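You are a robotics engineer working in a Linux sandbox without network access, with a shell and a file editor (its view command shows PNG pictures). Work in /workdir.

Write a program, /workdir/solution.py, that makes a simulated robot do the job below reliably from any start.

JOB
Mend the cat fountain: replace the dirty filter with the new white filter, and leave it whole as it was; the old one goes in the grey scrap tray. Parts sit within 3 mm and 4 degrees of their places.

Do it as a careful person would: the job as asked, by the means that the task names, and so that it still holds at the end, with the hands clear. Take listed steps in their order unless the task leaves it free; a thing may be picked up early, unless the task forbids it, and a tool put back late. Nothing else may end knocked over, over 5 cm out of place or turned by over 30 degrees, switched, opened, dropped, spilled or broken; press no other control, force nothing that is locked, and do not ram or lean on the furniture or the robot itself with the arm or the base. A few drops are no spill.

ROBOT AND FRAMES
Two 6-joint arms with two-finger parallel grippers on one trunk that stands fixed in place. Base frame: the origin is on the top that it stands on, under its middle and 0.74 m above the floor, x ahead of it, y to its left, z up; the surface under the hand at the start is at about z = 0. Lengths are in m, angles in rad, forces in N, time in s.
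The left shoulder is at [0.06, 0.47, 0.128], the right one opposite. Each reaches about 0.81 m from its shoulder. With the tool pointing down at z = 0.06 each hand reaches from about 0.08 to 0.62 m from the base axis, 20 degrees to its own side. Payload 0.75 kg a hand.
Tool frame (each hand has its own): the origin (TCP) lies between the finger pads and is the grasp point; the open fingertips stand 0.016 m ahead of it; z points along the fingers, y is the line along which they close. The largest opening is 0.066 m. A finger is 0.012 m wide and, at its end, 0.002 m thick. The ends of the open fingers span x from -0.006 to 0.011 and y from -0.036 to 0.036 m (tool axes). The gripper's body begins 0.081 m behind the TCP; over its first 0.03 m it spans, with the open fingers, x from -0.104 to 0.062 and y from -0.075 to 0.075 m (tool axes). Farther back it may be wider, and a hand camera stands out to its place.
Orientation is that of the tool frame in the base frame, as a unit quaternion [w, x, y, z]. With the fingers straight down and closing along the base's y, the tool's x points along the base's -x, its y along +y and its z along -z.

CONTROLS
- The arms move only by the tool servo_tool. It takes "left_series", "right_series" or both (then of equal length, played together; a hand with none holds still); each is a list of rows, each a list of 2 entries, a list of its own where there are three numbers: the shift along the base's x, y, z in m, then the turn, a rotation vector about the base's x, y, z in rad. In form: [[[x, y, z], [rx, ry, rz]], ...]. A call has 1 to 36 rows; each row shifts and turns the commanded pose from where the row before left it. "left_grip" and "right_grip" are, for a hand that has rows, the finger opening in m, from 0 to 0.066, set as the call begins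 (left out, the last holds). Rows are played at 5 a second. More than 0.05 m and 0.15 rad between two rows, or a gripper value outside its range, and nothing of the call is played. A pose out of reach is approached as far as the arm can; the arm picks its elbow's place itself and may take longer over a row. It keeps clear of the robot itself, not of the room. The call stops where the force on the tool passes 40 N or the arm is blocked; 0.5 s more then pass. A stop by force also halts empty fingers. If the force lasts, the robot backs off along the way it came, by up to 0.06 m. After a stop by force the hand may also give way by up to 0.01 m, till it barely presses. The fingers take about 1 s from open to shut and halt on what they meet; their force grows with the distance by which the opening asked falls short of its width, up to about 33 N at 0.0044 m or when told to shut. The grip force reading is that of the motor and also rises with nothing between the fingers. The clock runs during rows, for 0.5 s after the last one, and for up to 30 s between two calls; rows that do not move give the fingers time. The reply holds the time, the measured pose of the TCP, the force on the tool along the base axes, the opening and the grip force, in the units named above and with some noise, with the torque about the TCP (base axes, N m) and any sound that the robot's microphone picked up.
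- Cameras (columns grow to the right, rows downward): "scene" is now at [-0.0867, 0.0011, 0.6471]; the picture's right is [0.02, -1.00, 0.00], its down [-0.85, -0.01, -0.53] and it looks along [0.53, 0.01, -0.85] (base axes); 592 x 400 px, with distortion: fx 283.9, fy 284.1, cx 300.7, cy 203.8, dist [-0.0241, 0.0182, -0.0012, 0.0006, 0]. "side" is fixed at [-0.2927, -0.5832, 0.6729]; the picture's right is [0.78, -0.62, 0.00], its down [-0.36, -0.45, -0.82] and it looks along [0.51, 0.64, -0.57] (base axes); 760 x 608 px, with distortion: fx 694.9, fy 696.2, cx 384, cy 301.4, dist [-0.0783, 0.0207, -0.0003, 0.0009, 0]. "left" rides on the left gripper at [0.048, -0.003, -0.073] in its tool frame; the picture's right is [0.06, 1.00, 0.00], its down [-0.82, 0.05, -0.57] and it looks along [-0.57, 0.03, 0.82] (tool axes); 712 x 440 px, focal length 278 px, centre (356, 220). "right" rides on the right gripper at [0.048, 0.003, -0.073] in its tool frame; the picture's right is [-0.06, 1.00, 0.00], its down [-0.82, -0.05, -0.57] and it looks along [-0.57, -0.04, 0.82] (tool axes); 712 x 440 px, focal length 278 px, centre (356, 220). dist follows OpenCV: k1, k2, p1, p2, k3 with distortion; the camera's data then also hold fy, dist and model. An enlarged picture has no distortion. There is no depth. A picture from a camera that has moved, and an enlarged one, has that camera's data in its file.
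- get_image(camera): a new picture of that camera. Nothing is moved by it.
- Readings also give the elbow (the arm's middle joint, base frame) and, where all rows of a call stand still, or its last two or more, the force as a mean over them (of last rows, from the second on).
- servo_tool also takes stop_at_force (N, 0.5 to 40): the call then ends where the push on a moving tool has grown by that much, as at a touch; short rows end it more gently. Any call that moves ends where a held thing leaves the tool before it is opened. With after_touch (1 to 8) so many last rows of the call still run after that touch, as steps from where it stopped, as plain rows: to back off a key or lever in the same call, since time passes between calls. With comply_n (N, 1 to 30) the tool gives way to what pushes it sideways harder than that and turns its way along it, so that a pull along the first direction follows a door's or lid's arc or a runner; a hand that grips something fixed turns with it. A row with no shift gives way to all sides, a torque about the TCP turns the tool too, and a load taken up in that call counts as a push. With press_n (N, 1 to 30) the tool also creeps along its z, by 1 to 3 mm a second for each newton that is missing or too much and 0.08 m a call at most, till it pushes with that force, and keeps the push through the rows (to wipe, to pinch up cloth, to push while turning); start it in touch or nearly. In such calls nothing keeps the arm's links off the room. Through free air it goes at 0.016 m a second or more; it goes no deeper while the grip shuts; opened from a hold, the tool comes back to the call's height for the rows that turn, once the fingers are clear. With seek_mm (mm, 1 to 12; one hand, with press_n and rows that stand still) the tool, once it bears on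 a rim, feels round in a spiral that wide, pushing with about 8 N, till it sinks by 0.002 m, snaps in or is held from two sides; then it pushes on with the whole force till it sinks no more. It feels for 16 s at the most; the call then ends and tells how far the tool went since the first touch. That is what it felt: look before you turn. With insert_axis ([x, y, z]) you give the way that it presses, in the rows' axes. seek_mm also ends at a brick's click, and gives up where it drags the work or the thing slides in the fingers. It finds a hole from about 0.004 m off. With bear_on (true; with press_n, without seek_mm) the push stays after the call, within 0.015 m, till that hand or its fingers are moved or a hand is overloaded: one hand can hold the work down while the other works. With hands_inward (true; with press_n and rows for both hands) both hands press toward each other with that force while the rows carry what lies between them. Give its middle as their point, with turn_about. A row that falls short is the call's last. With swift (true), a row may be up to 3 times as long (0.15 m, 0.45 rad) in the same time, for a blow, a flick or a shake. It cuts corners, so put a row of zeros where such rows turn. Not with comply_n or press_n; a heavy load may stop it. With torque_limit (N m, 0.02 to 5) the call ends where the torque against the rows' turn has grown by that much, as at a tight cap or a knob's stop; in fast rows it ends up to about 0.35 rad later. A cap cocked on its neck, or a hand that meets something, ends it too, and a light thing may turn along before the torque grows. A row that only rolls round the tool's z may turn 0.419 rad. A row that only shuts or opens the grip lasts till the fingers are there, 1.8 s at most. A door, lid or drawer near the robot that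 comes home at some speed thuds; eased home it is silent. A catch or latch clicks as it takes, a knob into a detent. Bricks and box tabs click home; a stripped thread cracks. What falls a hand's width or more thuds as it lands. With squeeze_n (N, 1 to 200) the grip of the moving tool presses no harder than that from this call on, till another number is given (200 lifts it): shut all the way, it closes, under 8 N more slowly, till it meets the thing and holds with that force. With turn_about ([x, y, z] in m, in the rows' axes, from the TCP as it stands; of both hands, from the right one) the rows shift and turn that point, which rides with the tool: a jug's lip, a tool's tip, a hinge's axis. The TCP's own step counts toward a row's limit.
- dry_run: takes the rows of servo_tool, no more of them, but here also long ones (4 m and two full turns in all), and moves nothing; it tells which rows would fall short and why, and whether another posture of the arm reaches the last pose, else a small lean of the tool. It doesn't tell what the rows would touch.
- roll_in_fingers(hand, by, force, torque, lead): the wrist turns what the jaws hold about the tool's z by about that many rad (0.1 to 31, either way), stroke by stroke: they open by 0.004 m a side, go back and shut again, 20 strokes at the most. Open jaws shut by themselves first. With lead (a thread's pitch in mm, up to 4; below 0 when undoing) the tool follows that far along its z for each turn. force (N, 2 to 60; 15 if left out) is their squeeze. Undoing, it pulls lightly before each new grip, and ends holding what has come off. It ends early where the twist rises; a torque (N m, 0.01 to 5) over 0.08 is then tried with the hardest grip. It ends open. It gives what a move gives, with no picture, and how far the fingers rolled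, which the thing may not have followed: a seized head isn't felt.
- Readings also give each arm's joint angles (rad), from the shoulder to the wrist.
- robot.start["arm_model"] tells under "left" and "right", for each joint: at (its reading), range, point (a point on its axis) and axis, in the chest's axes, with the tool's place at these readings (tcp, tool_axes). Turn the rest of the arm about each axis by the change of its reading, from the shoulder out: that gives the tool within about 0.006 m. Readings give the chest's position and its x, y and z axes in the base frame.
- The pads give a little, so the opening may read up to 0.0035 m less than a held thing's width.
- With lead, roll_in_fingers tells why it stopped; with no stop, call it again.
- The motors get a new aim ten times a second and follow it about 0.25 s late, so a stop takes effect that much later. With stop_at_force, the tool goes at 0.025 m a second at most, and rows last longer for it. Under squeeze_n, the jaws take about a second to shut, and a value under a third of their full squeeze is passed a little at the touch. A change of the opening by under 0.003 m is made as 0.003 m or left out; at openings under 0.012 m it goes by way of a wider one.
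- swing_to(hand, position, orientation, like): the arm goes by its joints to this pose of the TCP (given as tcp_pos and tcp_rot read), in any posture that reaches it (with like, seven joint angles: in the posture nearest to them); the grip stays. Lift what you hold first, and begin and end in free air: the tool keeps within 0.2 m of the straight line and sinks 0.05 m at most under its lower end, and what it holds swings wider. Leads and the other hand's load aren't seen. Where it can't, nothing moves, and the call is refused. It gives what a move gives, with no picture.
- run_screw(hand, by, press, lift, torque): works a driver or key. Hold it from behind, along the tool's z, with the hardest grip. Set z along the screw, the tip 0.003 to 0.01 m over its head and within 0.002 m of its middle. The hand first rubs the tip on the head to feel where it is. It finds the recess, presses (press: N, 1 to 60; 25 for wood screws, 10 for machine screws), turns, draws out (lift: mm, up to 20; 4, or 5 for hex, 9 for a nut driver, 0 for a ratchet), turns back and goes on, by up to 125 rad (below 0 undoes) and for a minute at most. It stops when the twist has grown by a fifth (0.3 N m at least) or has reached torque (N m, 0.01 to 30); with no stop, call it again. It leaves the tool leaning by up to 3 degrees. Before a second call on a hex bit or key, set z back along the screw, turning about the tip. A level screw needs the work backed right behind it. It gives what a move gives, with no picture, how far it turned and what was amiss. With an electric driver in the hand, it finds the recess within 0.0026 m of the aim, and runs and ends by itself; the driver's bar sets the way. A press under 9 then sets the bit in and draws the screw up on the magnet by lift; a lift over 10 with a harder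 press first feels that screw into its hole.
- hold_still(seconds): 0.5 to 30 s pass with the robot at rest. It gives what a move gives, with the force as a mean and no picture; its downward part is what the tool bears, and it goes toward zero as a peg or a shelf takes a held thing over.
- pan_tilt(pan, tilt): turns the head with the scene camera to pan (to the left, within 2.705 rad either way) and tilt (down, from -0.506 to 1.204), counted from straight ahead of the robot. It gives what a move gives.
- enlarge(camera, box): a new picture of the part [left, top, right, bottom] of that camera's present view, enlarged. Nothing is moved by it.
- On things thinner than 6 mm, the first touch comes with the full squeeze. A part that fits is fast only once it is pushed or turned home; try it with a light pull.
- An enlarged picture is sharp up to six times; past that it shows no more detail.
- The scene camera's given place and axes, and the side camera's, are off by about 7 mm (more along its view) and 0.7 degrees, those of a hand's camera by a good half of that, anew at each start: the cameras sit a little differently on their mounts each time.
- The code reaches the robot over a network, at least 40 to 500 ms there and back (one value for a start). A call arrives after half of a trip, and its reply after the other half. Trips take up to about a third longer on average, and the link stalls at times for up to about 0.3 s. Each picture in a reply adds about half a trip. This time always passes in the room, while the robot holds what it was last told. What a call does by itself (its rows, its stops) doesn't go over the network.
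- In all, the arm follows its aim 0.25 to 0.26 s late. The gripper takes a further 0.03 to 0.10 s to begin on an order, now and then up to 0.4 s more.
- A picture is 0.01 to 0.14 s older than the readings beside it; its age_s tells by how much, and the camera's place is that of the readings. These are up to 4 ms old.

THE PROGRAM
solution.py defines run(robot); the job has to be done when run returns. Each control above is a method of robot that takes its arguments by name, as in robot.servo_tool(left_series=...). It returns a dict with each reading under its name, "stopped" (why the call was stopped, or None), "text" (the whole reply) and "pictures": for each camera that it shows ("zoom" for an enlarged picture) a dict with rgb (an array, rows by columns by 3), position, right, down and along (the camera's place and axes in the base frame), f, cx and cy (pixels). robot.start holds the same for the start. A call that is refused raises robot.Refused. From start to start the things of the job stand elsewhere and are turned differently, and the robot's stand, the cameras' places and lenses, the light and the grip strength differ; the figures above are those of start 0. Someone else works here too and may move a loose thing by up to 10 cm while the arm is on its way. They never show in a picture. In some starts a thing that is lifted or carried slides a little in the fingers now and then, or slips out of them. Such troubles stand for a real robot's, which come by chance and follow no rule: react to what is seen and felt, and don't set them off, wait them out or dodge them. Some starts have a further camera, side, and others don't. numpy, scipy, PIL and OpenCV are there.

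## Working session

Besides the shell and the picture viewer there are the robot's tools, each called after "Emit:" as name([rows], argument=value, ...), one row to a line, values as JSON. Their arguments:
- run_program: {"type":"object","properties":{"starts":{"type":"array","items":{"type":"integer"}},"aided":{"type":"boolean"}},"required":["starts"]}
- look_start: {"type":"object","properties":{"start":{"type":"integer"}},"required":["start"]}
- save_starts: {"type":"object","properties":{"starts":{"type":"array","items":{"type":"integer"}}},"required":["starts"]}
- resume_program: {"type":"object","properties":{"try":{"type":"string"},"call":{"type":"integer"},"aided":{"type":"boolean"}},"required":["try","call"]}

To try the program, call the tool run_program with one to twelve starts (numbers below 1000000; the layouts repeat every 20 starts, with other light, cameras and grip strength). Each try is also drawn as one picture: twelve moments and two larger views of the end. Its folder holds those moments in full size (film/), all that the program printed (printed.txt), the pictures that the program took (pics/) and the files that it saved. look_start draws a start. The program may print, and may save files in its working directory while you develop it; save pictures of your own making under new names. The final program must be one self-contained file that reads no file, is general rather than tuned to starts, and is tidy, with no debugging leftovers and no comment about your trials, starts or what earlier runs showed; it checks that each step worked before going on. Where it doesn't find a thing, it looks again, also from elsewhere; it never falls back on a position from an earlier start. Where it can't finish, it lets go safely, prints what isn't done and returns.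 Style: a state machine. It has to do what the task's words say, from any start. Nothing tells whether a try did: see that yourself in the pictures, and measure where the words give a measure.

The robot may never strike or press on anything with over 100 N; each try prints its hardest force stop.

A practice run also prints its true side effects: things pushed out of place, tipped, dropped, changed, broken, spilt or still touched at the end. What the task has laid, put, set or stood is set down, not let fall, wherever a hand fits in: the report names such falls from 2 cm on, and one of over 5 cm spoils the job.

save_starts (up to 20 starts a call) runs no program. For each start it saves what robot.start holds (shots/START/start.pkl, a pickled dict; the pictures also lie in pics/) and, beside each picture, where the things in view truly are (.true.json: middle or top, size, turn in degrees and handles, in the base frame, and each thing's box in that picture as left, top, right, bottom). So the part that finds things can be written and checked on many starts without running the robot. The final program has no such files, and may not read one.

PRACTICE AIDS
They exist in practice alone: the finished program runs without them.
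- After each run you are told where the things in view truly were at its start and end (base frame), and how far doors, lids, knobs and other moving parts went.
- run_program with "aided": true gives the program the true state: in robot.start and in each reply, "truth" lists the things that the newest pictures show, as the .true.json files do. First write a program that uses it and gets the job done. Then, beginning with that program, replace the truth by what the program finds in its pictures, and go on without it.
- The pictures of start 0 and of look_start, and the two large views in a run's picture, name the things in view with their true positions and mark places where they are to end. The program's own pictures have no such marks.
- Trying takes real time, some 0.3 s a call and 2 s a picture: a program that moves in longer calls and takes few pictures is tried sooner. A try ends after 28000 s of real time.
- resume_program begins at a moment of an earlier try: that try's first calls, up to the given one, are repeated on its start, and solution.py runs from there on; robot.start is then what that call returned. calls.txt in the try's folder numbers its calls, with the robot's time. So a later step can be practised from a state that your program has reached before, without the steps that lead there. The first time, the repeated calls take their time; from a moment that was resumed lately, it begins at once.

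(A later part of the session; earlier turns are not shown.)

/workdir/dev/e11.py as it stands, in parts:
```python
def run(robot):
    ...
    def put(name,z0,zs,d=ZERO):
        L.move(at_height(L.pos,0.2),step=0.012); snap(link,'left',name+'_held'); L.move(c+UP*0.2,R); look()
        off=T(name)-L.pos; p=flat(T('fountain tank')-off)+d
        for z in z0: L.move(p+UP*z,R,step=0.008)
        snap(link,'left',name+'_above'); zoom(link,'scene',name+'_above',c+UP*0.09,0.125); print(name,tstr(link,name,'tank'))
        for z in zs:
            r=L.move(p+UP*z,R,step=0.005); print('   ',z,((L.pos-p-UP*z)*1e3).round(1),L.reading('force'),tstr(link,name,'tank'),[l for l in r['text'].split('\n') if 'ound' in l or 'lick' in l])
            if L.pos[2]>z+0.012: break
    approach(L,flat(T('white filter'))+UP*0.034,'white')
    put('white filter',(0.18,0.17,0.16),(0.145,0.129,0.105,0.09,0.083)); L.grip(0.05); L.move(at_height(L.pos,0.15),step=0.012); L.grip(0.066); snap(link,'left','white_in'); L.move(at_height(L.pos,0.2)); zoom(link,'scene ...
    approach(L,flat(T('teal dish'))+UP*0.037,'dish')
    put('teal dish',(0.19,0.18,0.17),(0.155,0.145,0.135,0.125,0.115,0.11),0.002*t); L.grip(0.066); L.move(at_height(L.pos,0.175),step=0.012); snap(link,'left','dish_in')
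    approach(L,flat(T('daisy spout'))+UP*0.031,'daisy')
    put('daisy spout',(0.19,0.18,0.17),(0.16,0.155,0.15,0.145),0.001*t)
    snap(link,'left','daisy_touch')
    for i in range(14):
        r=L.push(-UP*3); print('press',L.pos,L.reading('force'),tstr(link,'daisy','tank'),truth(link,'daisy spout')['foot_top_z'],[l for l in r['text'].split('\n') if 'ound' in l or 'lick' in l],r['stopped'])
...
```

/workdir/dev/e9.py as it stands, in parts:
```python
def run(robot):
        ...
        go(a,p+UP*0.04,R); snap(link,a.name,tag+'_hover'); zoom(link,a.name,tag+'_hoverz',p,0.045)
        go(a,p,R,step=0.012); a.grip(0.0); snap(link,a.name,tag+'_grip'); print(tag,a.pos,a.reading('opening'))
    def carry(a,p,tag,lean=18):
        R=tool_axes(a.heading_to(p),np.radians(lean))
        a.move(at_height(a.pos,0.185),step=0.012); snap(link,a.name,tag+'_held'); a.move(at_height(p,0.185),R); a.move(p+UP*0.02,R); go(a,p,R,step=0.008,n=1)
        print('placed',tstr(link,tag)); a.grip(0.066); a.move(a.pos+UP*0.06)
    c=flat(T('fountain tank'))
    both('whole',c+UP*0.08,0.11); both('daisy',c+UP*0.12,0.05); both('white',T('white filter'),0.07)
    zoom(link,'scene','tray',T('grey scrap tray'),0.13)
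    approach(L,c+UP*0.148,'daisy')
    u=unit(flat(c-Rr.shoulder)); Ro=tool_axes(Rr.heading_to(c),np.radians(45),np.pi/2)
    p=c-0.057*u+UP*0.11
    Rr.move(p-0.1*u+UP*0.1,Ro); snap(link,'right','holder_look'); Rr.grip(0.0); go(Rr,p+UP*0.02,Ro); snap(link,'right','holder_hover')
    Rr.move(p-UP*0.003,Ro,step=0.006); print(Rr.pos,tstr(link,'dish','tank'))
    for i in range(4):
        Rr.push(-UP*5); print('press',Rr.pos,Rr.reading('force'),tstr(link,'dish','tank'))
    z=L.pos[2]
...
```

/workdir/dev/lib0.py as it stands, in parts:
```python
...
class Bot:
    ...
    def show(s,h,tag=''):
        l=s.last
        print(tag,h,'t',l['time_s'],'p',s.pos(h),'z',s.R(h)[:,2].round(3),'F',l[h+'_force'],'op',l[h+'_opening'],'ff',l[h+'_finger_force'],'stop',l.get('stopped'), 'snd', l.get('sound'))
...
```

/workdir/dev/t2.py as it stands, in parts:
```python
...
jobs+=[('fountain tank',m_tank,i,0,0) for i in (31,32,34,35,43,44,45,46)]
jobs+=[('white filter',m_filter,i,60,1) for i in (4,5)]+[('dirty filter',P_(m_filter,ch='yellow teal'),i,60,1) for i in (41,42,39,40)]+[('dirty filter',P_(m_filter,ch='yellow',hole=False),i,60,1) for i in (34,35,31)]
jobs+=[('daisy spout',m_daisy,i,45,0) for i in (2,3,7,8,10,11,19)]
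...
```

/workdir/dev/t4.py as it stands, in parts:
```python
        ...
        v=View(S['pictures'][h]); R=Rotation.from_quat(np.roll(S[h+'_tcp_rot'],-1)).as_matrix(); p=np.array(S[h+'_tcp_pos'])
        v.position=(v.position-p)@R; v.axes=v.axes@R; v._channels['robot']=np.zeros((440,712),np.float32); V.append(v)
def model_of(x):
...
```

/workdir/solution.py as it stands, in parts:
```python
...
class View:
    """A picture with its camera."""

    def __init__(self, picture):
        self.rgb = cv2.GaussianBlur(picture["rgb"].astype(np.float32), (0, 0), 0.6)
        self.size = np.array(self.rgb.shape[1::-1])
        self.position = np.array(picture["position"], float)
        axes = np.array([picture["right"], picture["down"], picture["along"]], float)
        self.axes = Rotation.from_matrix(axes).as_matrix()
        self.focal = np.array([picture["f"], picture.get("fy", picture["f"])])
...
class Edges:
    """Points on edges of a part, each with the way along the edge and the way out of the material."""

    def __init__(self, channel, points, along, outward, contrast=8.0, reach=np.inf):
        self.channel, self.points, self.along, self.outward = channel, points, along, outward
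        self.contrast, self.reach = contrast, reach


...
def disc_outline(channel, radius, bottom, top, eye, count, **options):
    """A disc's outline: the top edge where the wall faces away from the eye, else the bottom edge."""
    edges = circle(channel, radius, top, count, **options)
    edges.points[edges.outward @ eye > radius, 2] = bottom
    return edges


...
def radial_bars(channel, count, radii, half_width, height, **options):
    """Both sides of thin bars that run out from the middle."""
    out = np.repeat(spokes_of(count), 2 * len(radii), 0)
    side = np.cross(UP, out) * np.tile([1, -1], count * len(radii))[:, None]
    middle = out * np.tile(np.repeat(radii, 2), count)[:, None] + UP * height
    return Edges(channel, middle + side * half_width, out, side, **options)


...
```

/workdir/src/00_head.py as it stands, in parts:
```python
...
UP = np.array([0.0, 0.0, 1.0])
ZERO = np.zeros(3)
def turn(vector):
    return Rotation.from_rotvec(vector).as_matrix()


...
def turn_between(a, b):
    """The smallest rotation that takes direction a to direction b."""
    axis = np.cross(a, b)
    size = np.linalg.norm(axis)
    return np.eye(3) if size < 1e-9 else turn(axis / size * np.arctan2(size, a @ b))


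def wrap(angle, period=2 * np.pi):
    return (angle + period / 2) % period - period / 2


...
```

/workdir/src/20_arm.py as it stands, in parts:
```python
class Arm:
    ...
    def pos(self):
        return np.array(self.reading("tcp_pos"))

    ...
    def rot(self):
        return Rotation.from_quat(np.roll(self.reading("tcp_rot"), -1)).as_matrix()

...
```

View /workdir/pics/a.png

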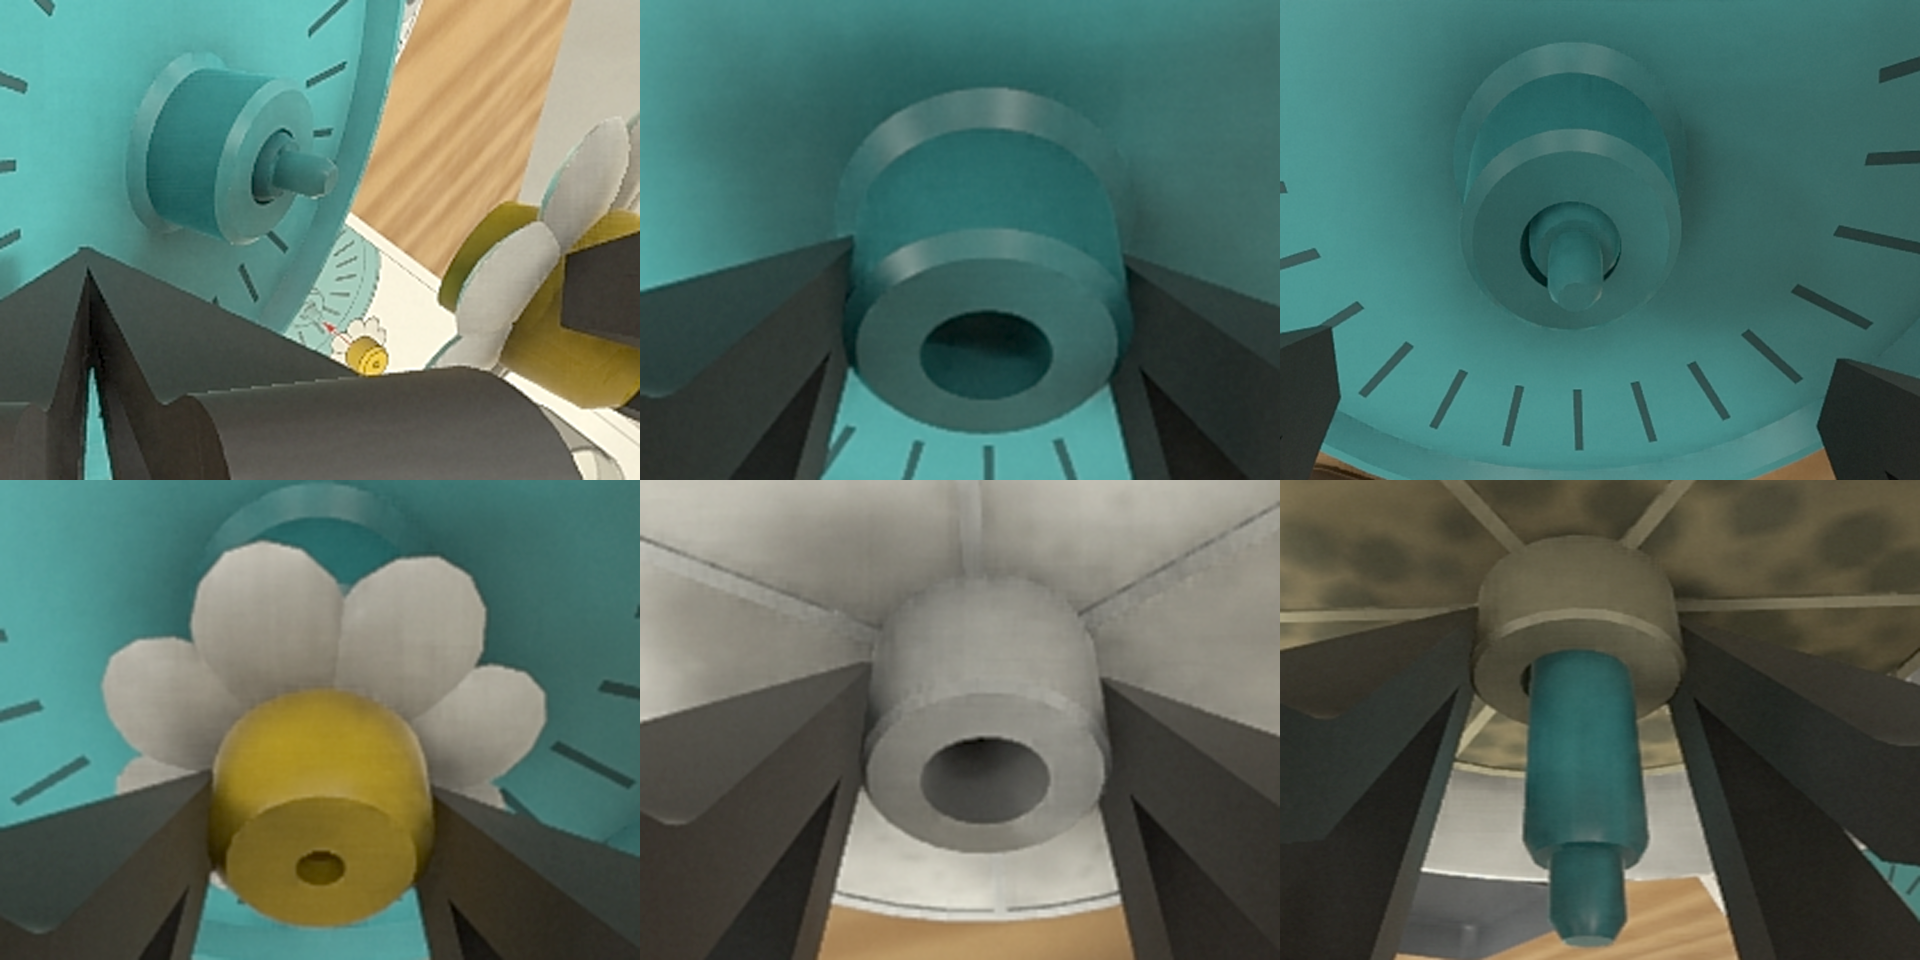

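```bash
cd /workdir; cat > src/10_view.py <<'E'


class Pose:
    """A place with axes. For a part: the middle of its foot, with z up its axis."""

    def __init__(self, pos, rot=np.eye(3)):
        self.pos, self.rot = np.array(pos, float), rot
        self.support, self.share = 0, 0.0

    def __call__(self, local):
        return self.pos + np.asarray(local) @ self.rot.T

    def __matmul__(self, other):
        return Pose(self(other.pos), self.rot @ other.rot)

    def inverse(self):
        return Pose(-self.pos @ self.rot, self.rot.T)

    def local(self, point):
        return (point - self.pos) @ self.rot

    def shifted(self, shift):
        return Pose(self.pos + shift, self.rot)

    def spun(self, angle):
        return Pose(self.pos, self.rot @ turn(UP * angle))

    def nudged(self, change):
        return Pose(self.pos + change[:3], turn(change[3:]) @ self.rot)

    @property
    def axis(self):
        return self.rot[:, 2]

    @property
    def tilt(self):
        return np.arccos(np.clip(self.axis[2], -1, 1))

    @property
    def yaw(self):
        level = turn_between(self.axis, UP) @ self.rot
        return np.arctan2(level[1, 0], level[0, 0])


def robot_mask(r, g, b):
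    """The black shapes that reach in from the picture's border."""
    top = np.maximum(np.maximum(r, g), b)
    black = (top < 62) & (top - np.minimum(np.minimum(r, g), b) < 10 + 0.22 * top)
    labels = ndimage.label(cv2.morphologyEx(black.astype(np.uint8), cv2.MORPH_OPEN, np.ones((7, 7), np.uint8)))[0]
    border = np.setdiff1d(np.r_[labels[0], labels[-1], labels[:, 0], labels[:, -1]], 0)
    return cv2.dilate(np.isin(labels, border).astype(np.uint8), np.ones((7, 7), np.uint8))


CHANNELS = {
    "teal": lambda r, g, b: g - r,
    "white": lambda r, g, b: np.minimum(r, b),
    "yellow": lambda r, g, b: g - b,
    "grey": lambda r, g, b: b - r,
    "light": lambda r, g, b: (r + g + b) / 3,
    "dark": lambda r, g, b: -(r + g + b) / 3,
    "robot": robot_mask,
}


def camera_of(picture):
    axes = np.array([picture["right"], picture["down"], picture["along"]], float)
    return Pose(picture["position"], Rotation.from_matrix(axes.T).as_matrix())


class View:
    """A picture with its camera."""

    def __init__(self, picture, camera=None):
        self.rgb = cv2.GaussianBlur(picture["rgb"].astype(np.float32), (0, 0), 0.6)
        self.size = np.array(self.rgb.shape[1::-1])
        self.camera = camera or camera_of(picture)
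        self.focal = np.array([picture["f"], picture.get("fy", picture["f"])])
        self.centre = np.array([picture["cx"], picture["cy"]]) - 0.5
        self.distortion = np.array(picture.get("dist", np.zeros(5)), float)
        self._channels = {}

    def project(self, points):
        local = self.camera.local(points)
        xy = local[..., :2] / np.maximum(local[..., 2:], 1e-3)
        if self.distortion.any():
            k1, k2, p1, p2, k3 = self.distortion
            x, y = xy[..., 0], xy[..., 1]
            r2 = np.minimum(x * x + y * y, 4.0)
            radial = 1 + r2 * (k1 + r2 * (k2 + r2 * k3))
            xy = np.stack([x * radial + 2 * p1 * x * y + p2 * (r2 + 2 * x * x),
                           y * radial + 2 * p2 * x * y + p1 * (r2 + 2 * y * y)], -1)
        return xy * self.focal + self.centre

    def within(self, pixels):
        return np.all((pixels > 2) & (pixels < self.size - 3), -1)

    def unhidden(self, pixels):
        return self.within(pixels) & (self.sample("robot", pixels) < 0.3)

    def sample(self, channel, pixels):
        """Values of a grey picture in which one material stands out."""
        if channel not in self._channels:
            self._channels[channel] = CHANNELS[channel](*np.moveaxis(self.rgb, -1, 0)).astype(np.float32)
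        return ndimage.map_coordinates(self._channels[channel], np.moveaxis(pixels, -1, 0)[::-1],
                                       order=1, mode="nearest")

    def contrast(self, channels, inside, outside, cap):
        """How much more the points inside show of a material than those outside, from -1 to 1."""
        a, b = self.project(inside), self.project(outside)
        step = np.max([self.sample(name, a) - self.sample(name, b) for name in channels.split()], 0)
        return np.clip(step / cap, -1, 1)


class Edges:
    """Points on edges of a part, each with the way along the edge and the way out of the material."""

    def __init__(self, channels, points, along, outward, contrast=8.0, reach=np.inf):
        self.channels, self.points, self.along, self.outward = channels, points, along, outward
        self.contrast, self.reach = contrast, reach

    def strength(self, view, pose, gap, shifts=ZERO):
        inside, outside = (pose(self.points + side * gap * self.outward) + shifts for side in (-1, 1))
        return view.contrast(self.channels, inside, outside, 3 * self.contrast).mean(-1)


def spokes_of(count):
    angles = np.arange(count) * 2 * np.pi / count
    return np.stack([np.cos(angles), np.sin(angles), 0 * angles], -1)


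def circle(channels, radius, height, count, inward=False, **options):
    out = spokes_of(count)
    return Edges(channels, out * radius + UP * height, np.cross(UP, out), -out if inward else out, **options)


def disc_outline(channels, radius, bottom, top, eye, count, **options):
    """A disc's outline: the top edge where the wall faces away from the eye, else the bottom edge."""
    edges = circle(channels, radius, top, count, **options)
    edges.points[edges.outward @ eye > radius, 2] = bottom
    return edges


def cylinder_sides(channels, radius, bottom, top, eye, count, **options):
    spread = np.arccos(radius / max(np.hypot(eye[0], eye[1]), radius))
    angles = np.repeat(np.arctan2(eye[1], eye[0]) + np.array([-spread, spread]), count)
    out = np.stack([np.cos(angles), np.sin(angles), 0 * angles], -1)
    heights = np.tile(np.linspace(bottom, top, count), 2)[:, None]
    return Edges(channels, out * radius + UP * heights, np.tile(UP, (2 * count, 1)), out, **options)


def radial_bars(channels, count, radii, half_width, height, **options):
    """Both sides of thin bars that run out from the middle."""
    out = np.repeat(spokes_of(count), 2 * len(radii), 0)
    side = np.cross(UP, out) * np.tile([1, -1], count * len(radii))[:, None]
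    middle = out * np.tile(np.repeat(radii, 2), count)[:, None] + UP * height
    return Edges(channels, middle + side * half_width, out, side, **options)


def straight_edges(channels, lines, count, **options):
    """Edges from lines, each given by its two ends and the way out of the material."""
    first, last, outward = (np.repeat(column, count, 0) for column in np.moveaxis(np.array(lines, float), 1, 0))
    shares = np.tile((np.arange(count) + 1) / (count + 1), len(lines))[:, None]
    return Edges(channels, first + shares * (last - first), last - first, outward, **options)


def find_edges(view, pose, edges, span):
    """Search across each predicted edge: gives the points, normals and pixels found, and how many are in view."""
    pixels = view.project(pose(edges.points))
    along = view.project(pose(edges.points + 1e-4 * edges.along)) - pixels
    outward = view.project(pose(edges.points + 1e-4 * edges.outward)) - pixels
    normals = along[:, ::-1] * [1, -1] / (np.linalg.norm(along, axis=1, keepdims=True) + 1e-12)
    normals *= np.where(np.sum(normals * outward, 1) < 0, -1, 1)[:, None]
    span = min(span, edges.reach)
    offsets = np.arange(-np.ceil(span) - 1.5, np.ceil(span) + 1.6, 0.5)
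    track = pixels[:, None] + offsets[:, None] * normals[:, None]
    profiles = np.array([view.sample(name, track) for name in edges.channels.split()])
    fall, offsets = (profiles[..., :-4] - profiles[..., 4:]).max(0), offsets[2:-2]
    clear = view.unhidden(track[:, 2:-2])
    score = fall * clear * np.exp(-0.5 * (offsets / span) ** 2)
    rows, best = np.arange(len(pixels)), 1 + np.argmax(score[:, 1:-1], 1)
    before, peak, after = fall[rows, best - 1], fall[rows, best], fall[rows, best + 1]
    shift = np.clip(0.5 * (before - after) / np.minimum(before - 2 * peak + after, -1e-6), -1.5, 1.5)
    found = pixels + (offsets[best] + 0.5 * shift)[:, None] * normals
    good = clear[rows, best] & (peak > edges.contrast)
    return edges.points[good], normals[good], found[good], int(clear[:, len(offsets) // 2].sum())


def fit_pose(view, model, pose, spans, axis, tilt_spread, height_spread):
    """Fit a part's pose to its edges with ever narrower searches, drawn towards an axis and its first height.

    The pose comes back with the count and the share of the edge points in view that agree with it.
    """
    height = pose.pos[2]
    for span in spans:
        found = [find_edges(view, pose, edges, span) for edges in model(pose.local(view.camera.pos))]
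        points, normals, pixels = (np.concatenate([f[i] for f in found]) for i in range(3))
        scale = max(0.25 * span, 0.6)

        def errors(p):
            priors = np.r_[np.cross(axis, p.axis) / tilt_spread, (p.pos[2] - height) / height_spread]
            return np.r_[np.sum((view.project(p(points)) - pixels) * normals, 1), priors * 2 * scale]

        for _ in range(3):
            error = errors(pose)
            weight = np.r_[1 / np.sqrt(1 + (error[:-4] / scale) ** 2), np.ones(4)]
            jac = np.stack([errors(pose.nudged(1e-5 * e)) - error for e in np.eye(6)], 1) * weight[:, None] / 1e-5
            damping = np.diag([1e4] * 3 + [1e2] * 3) * scale ** 2
            pose = pose.nudged(-np.linalg.solve(jac.T @ jac + damping, jac.T @ (error * weight)))
    pose.support = int(np.sum(np.abs(errors(pose)[:-4]) < 1.2))
    pose.share = pose.support / max(sum(f[3] for f in found), 1)
    return pose
E
cat > src/12_parts.py <<'E'


DIM = dict(d_R=0.086, d_top=0.0124, d_skirt=0.003, d_floor=0.0054, d_r0=0.050, d_r1=0.0703, d_w=0.0011, d_hole=0.0076,
           t_R=0.085, t_top=0.084, t_in=0.0817, t_stem=0.0066,
           f_R=0.062, f_top=0.012, f_hole=0.0076, f_w=0.001, f_sp=0.012, f_bot=0.0,
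           y_knob=0.0132, y_hole=0.0028, y_z=0.0097, y_a=0.0096, y_b=0.0089, y_r=0.0186, y_cap=0.011)


def dish_model(eye, D=DIM):
    return [disc_outline("teal", D['d_R'], D['d_skirt'], D['d_top'], eye, 96, contrast=12),
            radial_bars("dark", 24, [0.054, 0.060, 0.066], D['d_w'], D['d_floor'], reach=4),
            circle("dark", D['d_r0'], D['d_floor'], 24, inward=True, reach=4),
            circle("dark", D['d_r1'], D['d_floor'], 24, reach=4),
            circle("dark", D['d_hole'], 0.034, 24, reach=4)]


def tank_model(eye, D=DIM):
    return [circle("white", D['t_R'], D['t_top'], 96, contrast=6),
            circle("light", D['t_in'], D['t_top'], 96, inward=True, contrast=6, reach=4),
            cylinder_sides("teal", D['t_stem'], 0.094, 0.111, eye, 12, contrast=15)]


def filter_model(channels):
    def model(eye, D=DIM):
        return [disc_outline(channels, D['f_R'], D['f_bot'], D['f_top'], eye, 96, contrast=6),
                radial_bars("light", 6, np.linspace(0.03, 0.055, 5), D['f_w'], D['f_sp'], contrast=4, reach=3),
                circle("dark", D['f_hole'], 0.031, 32, reach=6)]
    return model


def daisy_model(eye, D=DIM):
    out = np.repeat(spokes_of(8), 7, 0)
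    side = np.cross(UP, out)
    angles = np.tile(np.radians(np.linspace(-60, 60, 7)), 8)[:, None]
    petals = out * (D['y_r'] + D['y_a'] * np.cos(angles)) + side * D['y_b'] * np.sin(angles) + UP * D['y_z']
    normals = out * np.cos(angles) + side * np.sin(angles)
    return [Edges("white", petals, np.cross(UP, normals), normals, contrast=10),
            cylinder_sides("yellow", D['y_knob'], 0.015, 0.021, eye, 6, contrast=15),
            circle("dark", D['y_hole'], 0.028, 16, contrast=5, reach=5)]


def tray_model(eye):
    lines = []
    for sign in (-1, 1):
        lines += [[[sign * 0.09, -0.08, 0.035], [sign * 0.09, 0.08, 0.035], [sign, 0, 0]],
                  [[-0.075, sign * 0.095, 0.035], [0.075, sign * 0.095, 0.035], [0, sign, 0]]]
    return [straight_edges("grey light", lines, 24, contrast=8)]


class Part:
    """What the robot knows of a thing: its looks, and where it is gripped and seated."""

    def __init__(self, name, model, radius, blob, period=None, pattern=0, grip=0.0, width=0.0, seat=0.0):
        self.name, self.model, self.radius = name, model, radius
        self.channels, self.inner, self.outer, self.level = blob
        self.period, self.pattern = period, pattern
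        self.grip, self.width, self.seat = grip, width, seat

    def candidates(self, view, guess, distance, heights=(0.0,), count=3):
        """The places around a guess where a blob of the part's size and colour shows best."""
        step = 0.003 if distance < 0.05 else 0.005
        line = np.arange(-distance, distance + 1e-6, step)
        shifts = np.stack(np.meshgrid(line, line, heights), -1).reshape(-1, 3)
        shifts = shifts[np.hypot(shifts[:, 0], shifts[:, 1]) < distance + step]
        inside, outside = (guess(spokes_of(32) * radius + UP * self.level) + shifts[:, None]
                           for radius in (self.inner, self.outer))
        clear = view.unhidden(view.project(inside)) & view.unhidden(view.project(outside))
        score = np.sum(view.contrast(self.channels, inside, outside, 40) * clear, 1) / (clear.sum(1) + 8)
        for _ in range(count):
            best = shifts[np.argmax(score)]
            yield guess.shifted(best)
            score[np.linalg.norm(shifts - best, axis=1) < 0.4 * (self.outer - self.inner) + 0.06 * distance] = -1

    def best_spin(self, view, pose):
        edges = self.model(pose.local(view.camera.pos))[self.pattern]
        spins = [pose.spun(share * self.period) for share in np.arange(-12, 12) / 24]
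        return max(spins, key=lambda spun: edges.strength(view, spun, 0.0012))

    def refine(self, view, pose, tilt_spread=0.06, height_spread=0.02):
        """Fit the outline first, then the pattern's turn, then all edges."""
        pixels = view.focal[0] / np.linalg.norm(pose.pos - view.camera.pos)
        spans = np.maximum(pixels * self.radius * np.array([0.12, 0.07, 0.035]), 3)
        priors = (pose.axis, tilt_spread, height_spread)
        if self.period and self.pattern == 0:
            pose = self.best_spin(view, pose)
        pose = fit_pose(view, lambda eye: self.model(eye)[:1], pose, spans, *priors)
        if self.period:
            pose = self.best_spin(view, pose)
        return fit_pose(view, self.model, pose, [spans[1], spans[2], 4, 3, 2], *priors)

    def locate(self, view, guess, distance, heights=(-0.012, -0.006, 0.0, 0.006, 0.012), **spreads):
        """The part's pose in a close view, or None."""
        best = None
        for start in self.candidates(view, guess, distance, heights, count=5):
            pose = self.refine(view, start, **spreads)
            if best is None or pose.support * pose.share > best.support * best.share:
                best = pose
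            if best.share > 0.8:
                break
        return best


SIXTH, EIGHTH = np.pi / 3, np.pi / 4
TANK = Part("tank", tank_model, 0.085, ("white", 0.078, 0.093, 0.084))
TRAY = Part("scrap tray", tray_model, 0.13, ("grey", 0.075, 0.135, 0.035), np.pi)
DISH = Part("dish", dish_model, 0.086, ("teal", 0.080, 0.092, 0.009), np.pi / 12, 1, 0.022, 0.034, 0.081)
DAISY = Part("daisy", daisy_model, 0.028, ("white", 0.020, 0.032, 0.01), EIGHTH, 0, 0.0235, 0.0265, 0.117)
OLD = Part("dirty filter", filter_model("yellow teal"), 0.062, ("yellow teal", 0.056, 0.068, 0.009),
           SIXTH, 1, 0.0245, 0.030, 0.0535)
NEW = Part("white filter", filter_model("white"), 0.062, ("white", 0.056, 0.068, 0.008),
           SIXTH, 1, 0.0245, 0.030, 0.0535)


def find_fingers(view):
    """How far the open fingers lie from where a hand camera's data put them, and how clearly they show."""
    lines = []
    for side in (-1, 1):
        near, far = [0.0092, side * 0.033, 0.016], [-0.0012, side * 0.033, 0.016]
        lines += [[near, far, [0, -side, 0]], [far, [-0.0109, side * 0.033, -0.04], [0, -side, 0]],
                  [near, [0.0161, side * 0.0384, -0.01], [1, 0, 0.3]]]
    edges, shift = straight_edges("dark", lines, 8, contrast=14), ZERO
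    for step, count in ((0.002, 8), (0.0006, 4)):
        line = np.arange(-count, count + 1) * step
        shifts = shift + np.stack(np.meshgrid(line, line, line), -1).reshape(-1, 3)
        strength = edges.strength(view, Pose(ZERO), step, shifts[:, None])
        shift = shifts[np.argmax(strength)]
    return shift, strength.max()
E
cat > dev/vis.py <<'E'
import sys,pickle,glob,json,os,time
for f in ('00_head','10_view','12_parts'): exec(open(f'/workdir/src/{f}.py').read())
np.set_printoptions(precision=4,suppress=True,linewidth=200)
def load(run): return pickle.load(open(f'/workdir/runs/{run}/data.pkl','rb'))
def tr(d,name):
    for t in d['truth'] or []:
        if t['name']==name: return t
TN={'dish':'teal dish','tank':'fountain tank','daisy':'daisy spout','dirty filter':'dirty filter','white filter':'white filter','scrap tray':'grey scrap tray'}
def tpose(d,part):
    t=tr(d,TN[part.name]); return Pose([*t['centre'][:2],t['foot_top_z'][0]],turn(UP*np.radians(t['yaw']+(90 if part is TRAY else 0))))
def draw(view,pose,model,im=None,S=2,span=3):
    if im is None: im=cv2.resize(view.rgb.astype(np.uint8)[:,:,::-1].copy(),None,fx=S,fy=S,interpolation=cv2.INTER_CUBIC)
    for e in model(pose.local(view.camera.pos)):
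        px=view.project(pose(e.points))
        for p in px[view.unhidden(px)]: cv2.circle(im,tuple(((p+0.5)*S-0.5).round().astype(int)),1,(0,0,255),-1)
        P,n,px,_=find_edges(view,pose,e,span)
        for p in px: cv2.circle(im,tuple(((p+0.5)*S-0.5).round().astype(int)),1,(0,255,0),-1)
    return im
def grid(ims,cols,W=640,H=400,out='pics/a.png'):
    ims=[cv2.resize(i,(W,H),interpolation=cv2.INTER_AREA) for i in ims]
    while len(ims)%cols: ims.append(ims[0]*0)
    cv2.imwrite(out,np.vstack([np.hstack(ims[i:i+cols]) for i in range(0,len(ims),cols)]))
def toolpose(st,h): return Pose(st[h+'_tcp_pos'],Rotation.from_quat(np.roll(st[h+'_tcp_rot'],-1)).as_matrix())
E
cat > dev/t5.py <<'E'
exec(open('dev/vis.py').read())
A,B,C=load('012_start6'),load('014_start6'),load('015_start6')
J=[(DISH,A,i) for i in (0,1,7,8,11,12,13,17,22,23,26,27,28,29,30)]+[(DISH,B,i) for i in (8,9,10)]+[(DISH,C,i) for i in (0,1,3,4,9,13,14)]
J+=[(TANK,A,i) for i in (31,34,35,43,44,45,46,39,27)]+[(TANK,B,i) for i in (5,6,7)]+[(TANK,C,3)]
J+=[(NEW,A,i) for i in (4,5)]+[(NEW,B,i) for i in (0,1,2,3,4,5,6,7)]+[(OLD,A,i) for i in (31,34,35,38,39,41,42)]
J+=[(DAISY,A,i) for i in (2,7,8,11,14,18,19)]+[(DAISY,B,i) for i in (15,16,17,18,19,23)]+[(DAISY,C,i) for i in (9,13,14)]+[(TRAY,A,6)]
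rng=np.random.default_rng(0)
if __name__=='__main__':
  for part,D,i in J:
    if len(sys.argv)>1 and sys.argv[1] not in part.name: continue
    v=View(D[i]['pic']); t=tpose(D[i],part); out=[]; t0=time.time()
    for k in range(4):
        g=Pose(t.pos+rng.uniform(-1,1,3)*[0.015,0.015,0.008],turn(np.r_[rng.normal(size=2)*0.04,0])@turn(UP*rng.uniform(-3,3)))
        p=part.locate(v,g,0.03); out.append(p)
    b=max(out,key=lambda p:p.support)
    print(part.name[:6],D[i]['tag'][:14],D[i]['cam'],((b.pos-t.pos)*1e3).round(1),np.degrees(b.axis[:2]).round(1),'yaw',round(np.degrees(wrap(b.yaw-t.yaw,part.period or 1e-6)),1),b.support,'share',[round(p.share,2) for p in out],'dev',[round(float(np.linalg.norm(p.pos-b.pos))*1e3,1) for p in out],round((time.time()-t0)/4,2))
E
time python3 dev/t5.py
```

```text
dish whole scene [  8.8 -11.2  -4.9] [0.3 0.6] yaw 0.2 279 share [0.89, 0.89, 0.89, 0.89] dev [0.0, 0.0, 0.0, 0.0] 0.05
dish whole side [0.4 0.7 6.5] [ 0.  -0.3] yaw 0.4 241 share [0.77, 0.77, 0.77, 0.31] dev [0.0, 0.0, 0.0, 17.3] 0.18
dish daisy_look left [1.  6.6 2.2] [ 0.6 -0. ] yaw 2.2 251 share [0.83, 0.83, 0.83, 0.83] dev [0.0, 0.0, 0.0, 0.0] 0.05
dish daisy_hover left [-0.7  5.9  3.4] [ 0.6 -0.1] yaw 2.3 170 share [0.86, 0.86, 0.86, 0.86] dev [0.0, 0.0, 0.0, 0.0] 0.05
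dish daisy_grip left [-0.3  5.7  3.1] [ 0.6 -0. ] yaw 2.3 120 share [0.71, 0.71, 0.71, 0.71] dev [0.0, 0.0, 0.0, 0.0] 0.17
dish holder_look right [ 6.1 18.4 17.5] [-0.4 -2.5] yaw -0.4 197 share [0.83, 0.4, 0.44, 0.44] dev [0.0, 22.7, 21.1, 20.2] 0.13
dish holder_hover right [ 4.5 19.  14.1] [-0.2 -1.5] yaw 2.1 52 share [0.19, 0.11, 0.34, 0.22] dev [18.8, 24.8, 0.0, 8.9] 0.14
dish daisy_off right [ 6.2 21.5 10.3] [-0.8 -3. ] yaw -0.0 97 share [0.55, 0.56, 0.52, 0.55] dev [0.6, 0.0, 0.4, 0.2] 0.14
dish dish_look left [2.  6.6 2.7] [0.6 0. ] yaw 2.3 267 share [0.91, 0.91, 0.91, 0.91] dev [0.0, 0.0, 0.0, 0.0] 0.04
dish dish_hover left [0.3 5.8 3.1] [ 0.6 -0. ] yaw 2.3 175 share [0.89, 0.89, 0.89, 0.89] dev [0.0, 0.0, 0.0, 0.0] 0.05
dish dish_grip left [0.9 6.  3.3] [ 0.5 -0.1] yaw 2.4 132 share [0.87, 0.87, 0.87, 0.87] dev [0.0, 0.0, 0.0, 0.0] 0.05
dish dish_above scene [  8.9 -10.1  -3.2] [0.4 0.1] yaw -0.7 207 share [0.55, 0.59, 0.93, 0.93] dev [2.4, 1.9, 0.0, 0.0] 0.1
dish dish_above side [8.  9.5 2.8] [1.8 1.3] yaw 4.6 72 share [0.31, 0.3, 0.31, 0.31] dev [0.0, 0.3, 0.2, 0.2] 0.16
dish dish_held left [0.3 5.9 5.6] [ 0.7 -0.8] yaw 1.5 126 share [0.85, 0.35, 0.35, 0.85] dev [0.0, 5.5, 3.7, 0.0] 0.11
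dish dish_table left [-0.5  6.   3.6] [ 0.5 -0.2] yaw 1.9 177 share [0.9, 0.9, 0.9, 0.9] dev [0.0, 0.0, 0.0, 0.0] 0.05
dish dish_look left [1.5 7.  3.3] [ 0.5 -0.1] yaw 1.8 251 share [0.85, 0.85, 0.85, 0.85] dev [0.0, 0.0, 0.0, 0.0] 0.05
dish dish_hover left [-0.1  6.   3.7] [ 0.5 -0.1] yaw 1.9 176 share [0.9, 0.9, 0.9, 0.9] dev [0.0, 0.0, 0.0, 0.0] 0.05
dish dish_grip left [0.1 5.5 4.3] [ 0.4 -0.1] yaw 2.0 134 share [0.9, 0.42, 0.9, 0.9] dev [0.0, 3.4, 0.0, 0.0] 0.08
dish teal dish_held left [-0.4  6.   5.5] [0.1 0.6] yaw 1.8 134 share [0.9, 0.89, 0.89, 0.89] dev [0.0, 0.0, 0.0, 0.0] 0.05
dish teal dish_abov left [-0.   5.4  4.7] [ 1. -0.] yaw 2.0 129 share [0.88, 0.88, 0.88, 0.35] dev [0.0, 0.0, 0.0, 7.3] 0.08
dish teal dish_abov scene [  9.1 -11.   -3.5] [0.6 0.6] yaw -0.1 209 share [0.93, 0.91, 0.93, 0.93] dev [0.0, 0.9, 0.0, 0.0] 0.06
dish dish_in left [0.1 5.8 3.2] [ 0.6 -0.1] yaw 2.0 175 share [0.89, 0.89, 0.89, 0.89] dev [0.0, 0.0, 0.0, 0.0] 0.05
dish daisy spout_ab left [-0.   6.   3.3] [ 0.6 -0.1] yaw 2.0 115 share [0.65, 0.65, 0.65, 0.65] dev [0.0, 0.0, 0.0, 0.0] 0.16
dish daisy_pressed left [0.3 5.8 3.2] [ 0.6 -0. ] yaw 2.1 119 share [0.67, 0.67, 0.67, 0.68] dev [0.0, 0.0, 0.0, 0.0] 0.15
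dish daisy_in left [-0.1  5.9  3.3] [ 0.7 -0.1] yaw 2.0 169 share [0.85, 0.85, 0.85, 0.85] dev [0.0, 0.0, 0.0, 0.0] 0.05
tank dirty scene [  6.8 -12.5  -5.2] [0.4 0.6] yaw -0.0 214 share [0.96, 0.98, 0.96, 0.99] dev [0.2, 0.0, 0.1, 0.0] 0.04
tank dirty_look left [0.3 7.2 1. ] [ 0.6 -0.2] yaw -0.0 178 share [0.98, 0.97, 0.97, 0.97] dev [0.0, 0.1, 0.1, 0.2] 0.04
tank dirty_hover left [-1.1  6.1  0.8] [-0.2  0.8] yaw -0.0 95 share [0.83, 0.81, 0.83, 0.84] dev [0.0, 0.1, 0.0, 0.0] 0.04
tank empty_look left [-0.6  7.1  0.5] [ 0.8 -0.4] yaw -0.0 176 share [0.92, 0.92, 0.91, 0.89] dev [0.0, 0.1, 0.1, 0.2] 0.04
tank empty_hover left [-1.8  6.   1.1] [0.4 0.3] yaw 0.0 116 share [0.86, 0.86, 0.88, 0.85] dev [0.1, 0.1, 0.0, 0.0] 0.04
tank empty scene [  6.9 -12.1  -5.7] [0.5 0.4] yaw -0.0 197 share [0.9, 0.89, 0.91, 0.9] dev [0.0, 0.1, 0.0, 0.2] 0.04
tank empty side [-0.7  0.6  4.9] [ 0.3 -0.4] yaw 0.0 117 share [0.59, 0.58, 0.63, 0.58] dev [0.0, 0.1, 0.0, 0.2] 0.14
tank dirty_above scene [  6.8 -12.6  -5.4] [0.5 0.6] yaw 0.0 139 share [0.75, 0.76, 0.76, 0.76] dev [0.6, 0.0, 0.4, 0.4] 0.12
tank dish_above scene [  4.4 -13.7  -8. ] [2.2 1.3] yaw 0.0 101 share [0.54, 0.55, 0.55, 0.54] dev [2.7, 0.0, 4.8, 7.7] 0.11
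tank white filter_a scene [  7.2 -12.5  -5.3] [0.2 0.6] yaw 0.0 137 share [0.74, 0.74, 0.74, 0.74] dev [0.0, 0.2, 0.2, 0.2] 0.12
tank white_in left [-1.2  5.8  1.2] [0.2 0.6] yaw 0.0 106 share [0.89, 0.88, 0.85, 0.85] dev [0.0, 0.0, 0.1, 0.1] 0.04
tank white_in scene [  7.  -12.4  -5.5] [0.4 0.5] yaw -0.0 186 share [0.98, 0.98, 1.0, 0.97] dev [0.4, 0.0, 0.0, 0.4] 0.04
tank teal dish_abov scene [  8.3 -12.3  -2.6] [-0.9  0.4] yaw -0.0 101 share [0.53, 0.54, 0.55, 0.54] dev [0.9, 6.4, 0.0, 0.9] 0.12
white  white scene [  9.5 -12.1 -12.2] [0.2 0.7] yaw -0.3 180 share [0.96, 0.96, 0.96, 0.96] dev [0.0, 0.0, 0.0, 0.0] 0.05
white  white side [0.8 0.9 2.5] [ 0.1 -0.2] yaw 0.2 147 share [0.78, 0.39, 0.39, 0.39] dev [0.0, 53.2, 54.1, 53.0] 0.16
white  white_look left [-2.2  6.9 -2.1] [0.4 0.3] yaw 2.0 158 share [0.85, 0.85, 0.85, 0.85] dev [0.0, 0.0, 0.0, 0.0] 0.06
white  white_hover left [-2.8  5.2 -1.7] [0.4 0.2] yaw 2.0 133 share [0.92, 0.92, 0.92, 0.92] dev [0.0, 0.0, 0.0, 0.0] 0.05
white  white_grip left [-2.9  5.8 -1.7] [0.4 0.1] yaw 2.0 101 share [0.88, 0.89, 0.89, 0.89] dev [0.0, 0.0, 0.0, 0.0] 0.05
white  white filter_h left [-3.   5.6 -1.5] [0.1 0.3] yaw 1.8 99 share [0.82, 0.73, 0.88, 0.86] dev [0.0, 1.0, 0.0, 0.0] 0.08
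white  white filter_a left [ 0.1  5.6 -0.9] [-0.3  0.1] yaw 1.9 92 share [0.82, 0.82, 0.82, 0.82] dev [0.0, 0.0, 0.0, 0.0] 0.07
white  white filter_a scene [  8.2 -11.2  -7.6] [-0.6  0.7] yaw -0.0 106 share [0.95, 0.95, 0.94, 0.95] dev [0.0, 0.2, 0.0, 0.0] 0.04
white  white_in left [ 0.4  6.2 -2.3] [0.6 0. ] yaw 2.1 112 share [0.78, 0.78, 0.78, 0.78] dev [0.0, 0.0, 0.0, 0.0] 0.12
white  white_in scene [ 14.6 -10.2 -14.6] [4.6 1.7] yaw 1.4 109 share [0.62, 0.62, 0.62, 0.62] dev [0.0, 0.1, 0.3, 0.0] 0.12
dirty  dirty scene [ 15.2 -10.7 -16.8] [4.2 1.3] yaw 4.2 110 share [0.59, 0.58, 0.59, 0.59] dev [0.0, 0.1, 0.7, 1.2] 0.13
dirty  dirty_look left [ 2.6  4.5 -2. ] [ 2.7 -3.5] yaw -2.1 106 share [0.56, 0.56, 0.55, 0.55] dev [1.3, 0.0, 1.0, 0.7] 0.13
dirty  dirty_hover left [-0.4  5.6 -2.6] [ 0.4 -0. ] yaw 2.3 120 share [0.85, 0.86, 0.2, 0.86] dev [0.0, 0.0, 45.7, 0.0] 0.09
dirty  dirty_grip left [ 0.6  6.  -2.6] [0.7 0.1] yaw 2.2 57 share [0.72, 0.25, 0.25, 0.73] dev [0.0, 43.5, 42.3, 0.0] 0.14
dirty  dirty_above scene [  8.8 -10.5  -8.7] [0.3 0.3] yaw 0.2 116 share [1.01, 1.01, 1.01, 1.01] dev [0.0, 0.1, 0.0, 0.1] 0.05
dirty  dirty_held left [ 0.2  5.5 -1.7] [ 0.8 -0.2] yaw 1.4 64 share [0.81, 0.78, 0.81, 0.81] dev [0.0, 0.0, 0.0, 0.0] 0.09
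dirty  dirty_table left [ 2.5  5.  -1.4] [ 0.4 -0.3] yaw 2.1 132 share [0.92, 0.92, 0.92, 0.92] dev [0.0, 0.0, 0.0, 0.0] 0.05
daisy daisy scene [  1.7 -12.2  -0.1] [0.1 0.6] yaw 0.2 81 share [0.96, 0.96, 0.95, 0.96] dev [0.0, 0.0, 0.0, 0.0] 0.04
daisy daisy_look left [-0.1  9.   0.2] [-0.2  0.9] yaw 2.5 79 share [0.94, 0.93, 0.93, 0.94] dev [0.0, 0.2, 0.3, 0.0] 0.04
daisy daisy_hover left [-1.2  6.9  0.2] [ 0.6 -0.2] yaw 2.3 82 share [0.98, 0.98, 0.98, 0.98] dev [0.0, 0.1, 0.1, 0.0] 0.04
daisy daisy_grip left [-0.6  6.5 -0.9] [0.1 0.5] yaw 2.3 56 share [0.8, 0.8, 0.8, 0.38] dev [0.0, 0.1, 0.1, 8.0] 0.12
daisy daisy_off left [-1.7  8.2  4.7] [ 4.4 -7.1] yaw 2.0 50 share [0.59, 0.7, 0.66, 0.7] dev [1.5, 0.0, 0.6, 0.2] 0.12
daisy daisy_held left [-0.8  7.8  4.4] [ 3.5 -5.9] yaw 2.2 57 share [0.74, 0.74, 0.73, 0.73] dev [0.3, 0.0, 0.3, 0.3] 0.12
daisy daisy_table left [ 1.3  6.4 -0.1] [ 0.5 -0.4] yaw 2.3 72 share [1.0, 1.0, 1.0, 1.0] dev [0.0, 0.0, 0.1, 0.1] 0.04
daisy daisy_look left [ 3.4  7.4 -0.2] [0.3 0.3] yaw 2.5 77 share [0.9, 0.92, 0.9, 0.89] dev [0.2, 0.0, 0.1, 0.2] 0.04
daisy daisy_hover left [ 1.8  6.5 -0.3] [ 0.4 -0.4] yaw 2.5 84 share [0.99, 1.0, 1.0, 0.99] dev [0.0, 0.0, 0.0, 0.0] 0.04
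daisy daisy_grip left [ 2.6  5.7 -0.6] [0.4 0.2] yaw 2.4 55 share [0.26, 0.68, 0.68, 0.68] dev [6.2, 0.0, 0.0, 0.0] 0.12
daisy daisy spout_he left [ -7.8  15.9 -13. ] [-1.9 -0.6] yaw -16.8 16 share [0.17, 0.2, 0.22, 0.3] dev [19.0, 0.0, 48.0, 56.2] 0.12
daisy daisy spout_ab left [ 16.9  36.4 -17.6] [-1.4 -6.6] yaw -21.5 16 share [0.23, 0.23, 0.19, 0.21] dev [0.0, 60.0, 58.3, 68.9] 0.12
daisy daisy_in left [-27.   -0.5 -19.1] [2.7 2.2] yaw 14.0 13 share [0.23, 0.19, 0.2, 0.26] dev [46.8, 0.0, 46.9, 16.6] 0.12
daisy daisy spout_ab left [-0.4  6.7 -0.5] [0.2 0.5] yaw 1.4 52 share [0.25, 0.74, 0.74, 0.74] dev [7.7, 0.0, 0.0, 0.1] 0.12
daisy daisy_pressed left [-0.6  6.4 -0.9] [0.3 0.4] yaw 1.3 53 share [0.75, 0.75, 0.23, 0.28] dev [0.0, 0.0, 17.3, 11.5] 0.13
daisy daisy_in left [-1.   6.5 -0.1] [0.5 0. ] yaw 2.1 82 share [0.98, 0.98, 0.98, 0.98] dev [0.0, 0.0, 0.0, 0.0] 0.04
scrap  tray scene [  6.1 -12.3  -5.4] [0.3 0.6] yaw -0.2 96 share [1.0, 0.84, 1.0, 0.81] dev [0.0, 39.2, 0.1, 31.3] 0.05
real	0m24.890s
user	0m24.755s
sys	0m0.199s
```

```bash
cd /workdir; cat > dev/t6.py <<'E'
exec(open('dev/t5.py').read().split("if __name__")[0])
ims=[]
for part,D,i in [(DISH,A,29),(DISH,A,30),(NEW,B,1),(NEW,B,2),(TANK,A,44),(DAISY,A,19)]:
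    v=View(D[i]['pic']); p=part.locate(v,tpose(D[i],part).shifted([0,0.006,0]),0.01); im=draw(v,p,part.model,S=3); ims.append(im[:780,500:1650])
grid(ims,2,920,624)
E
python3 dev/t6.py
```

```text
(no output)
```

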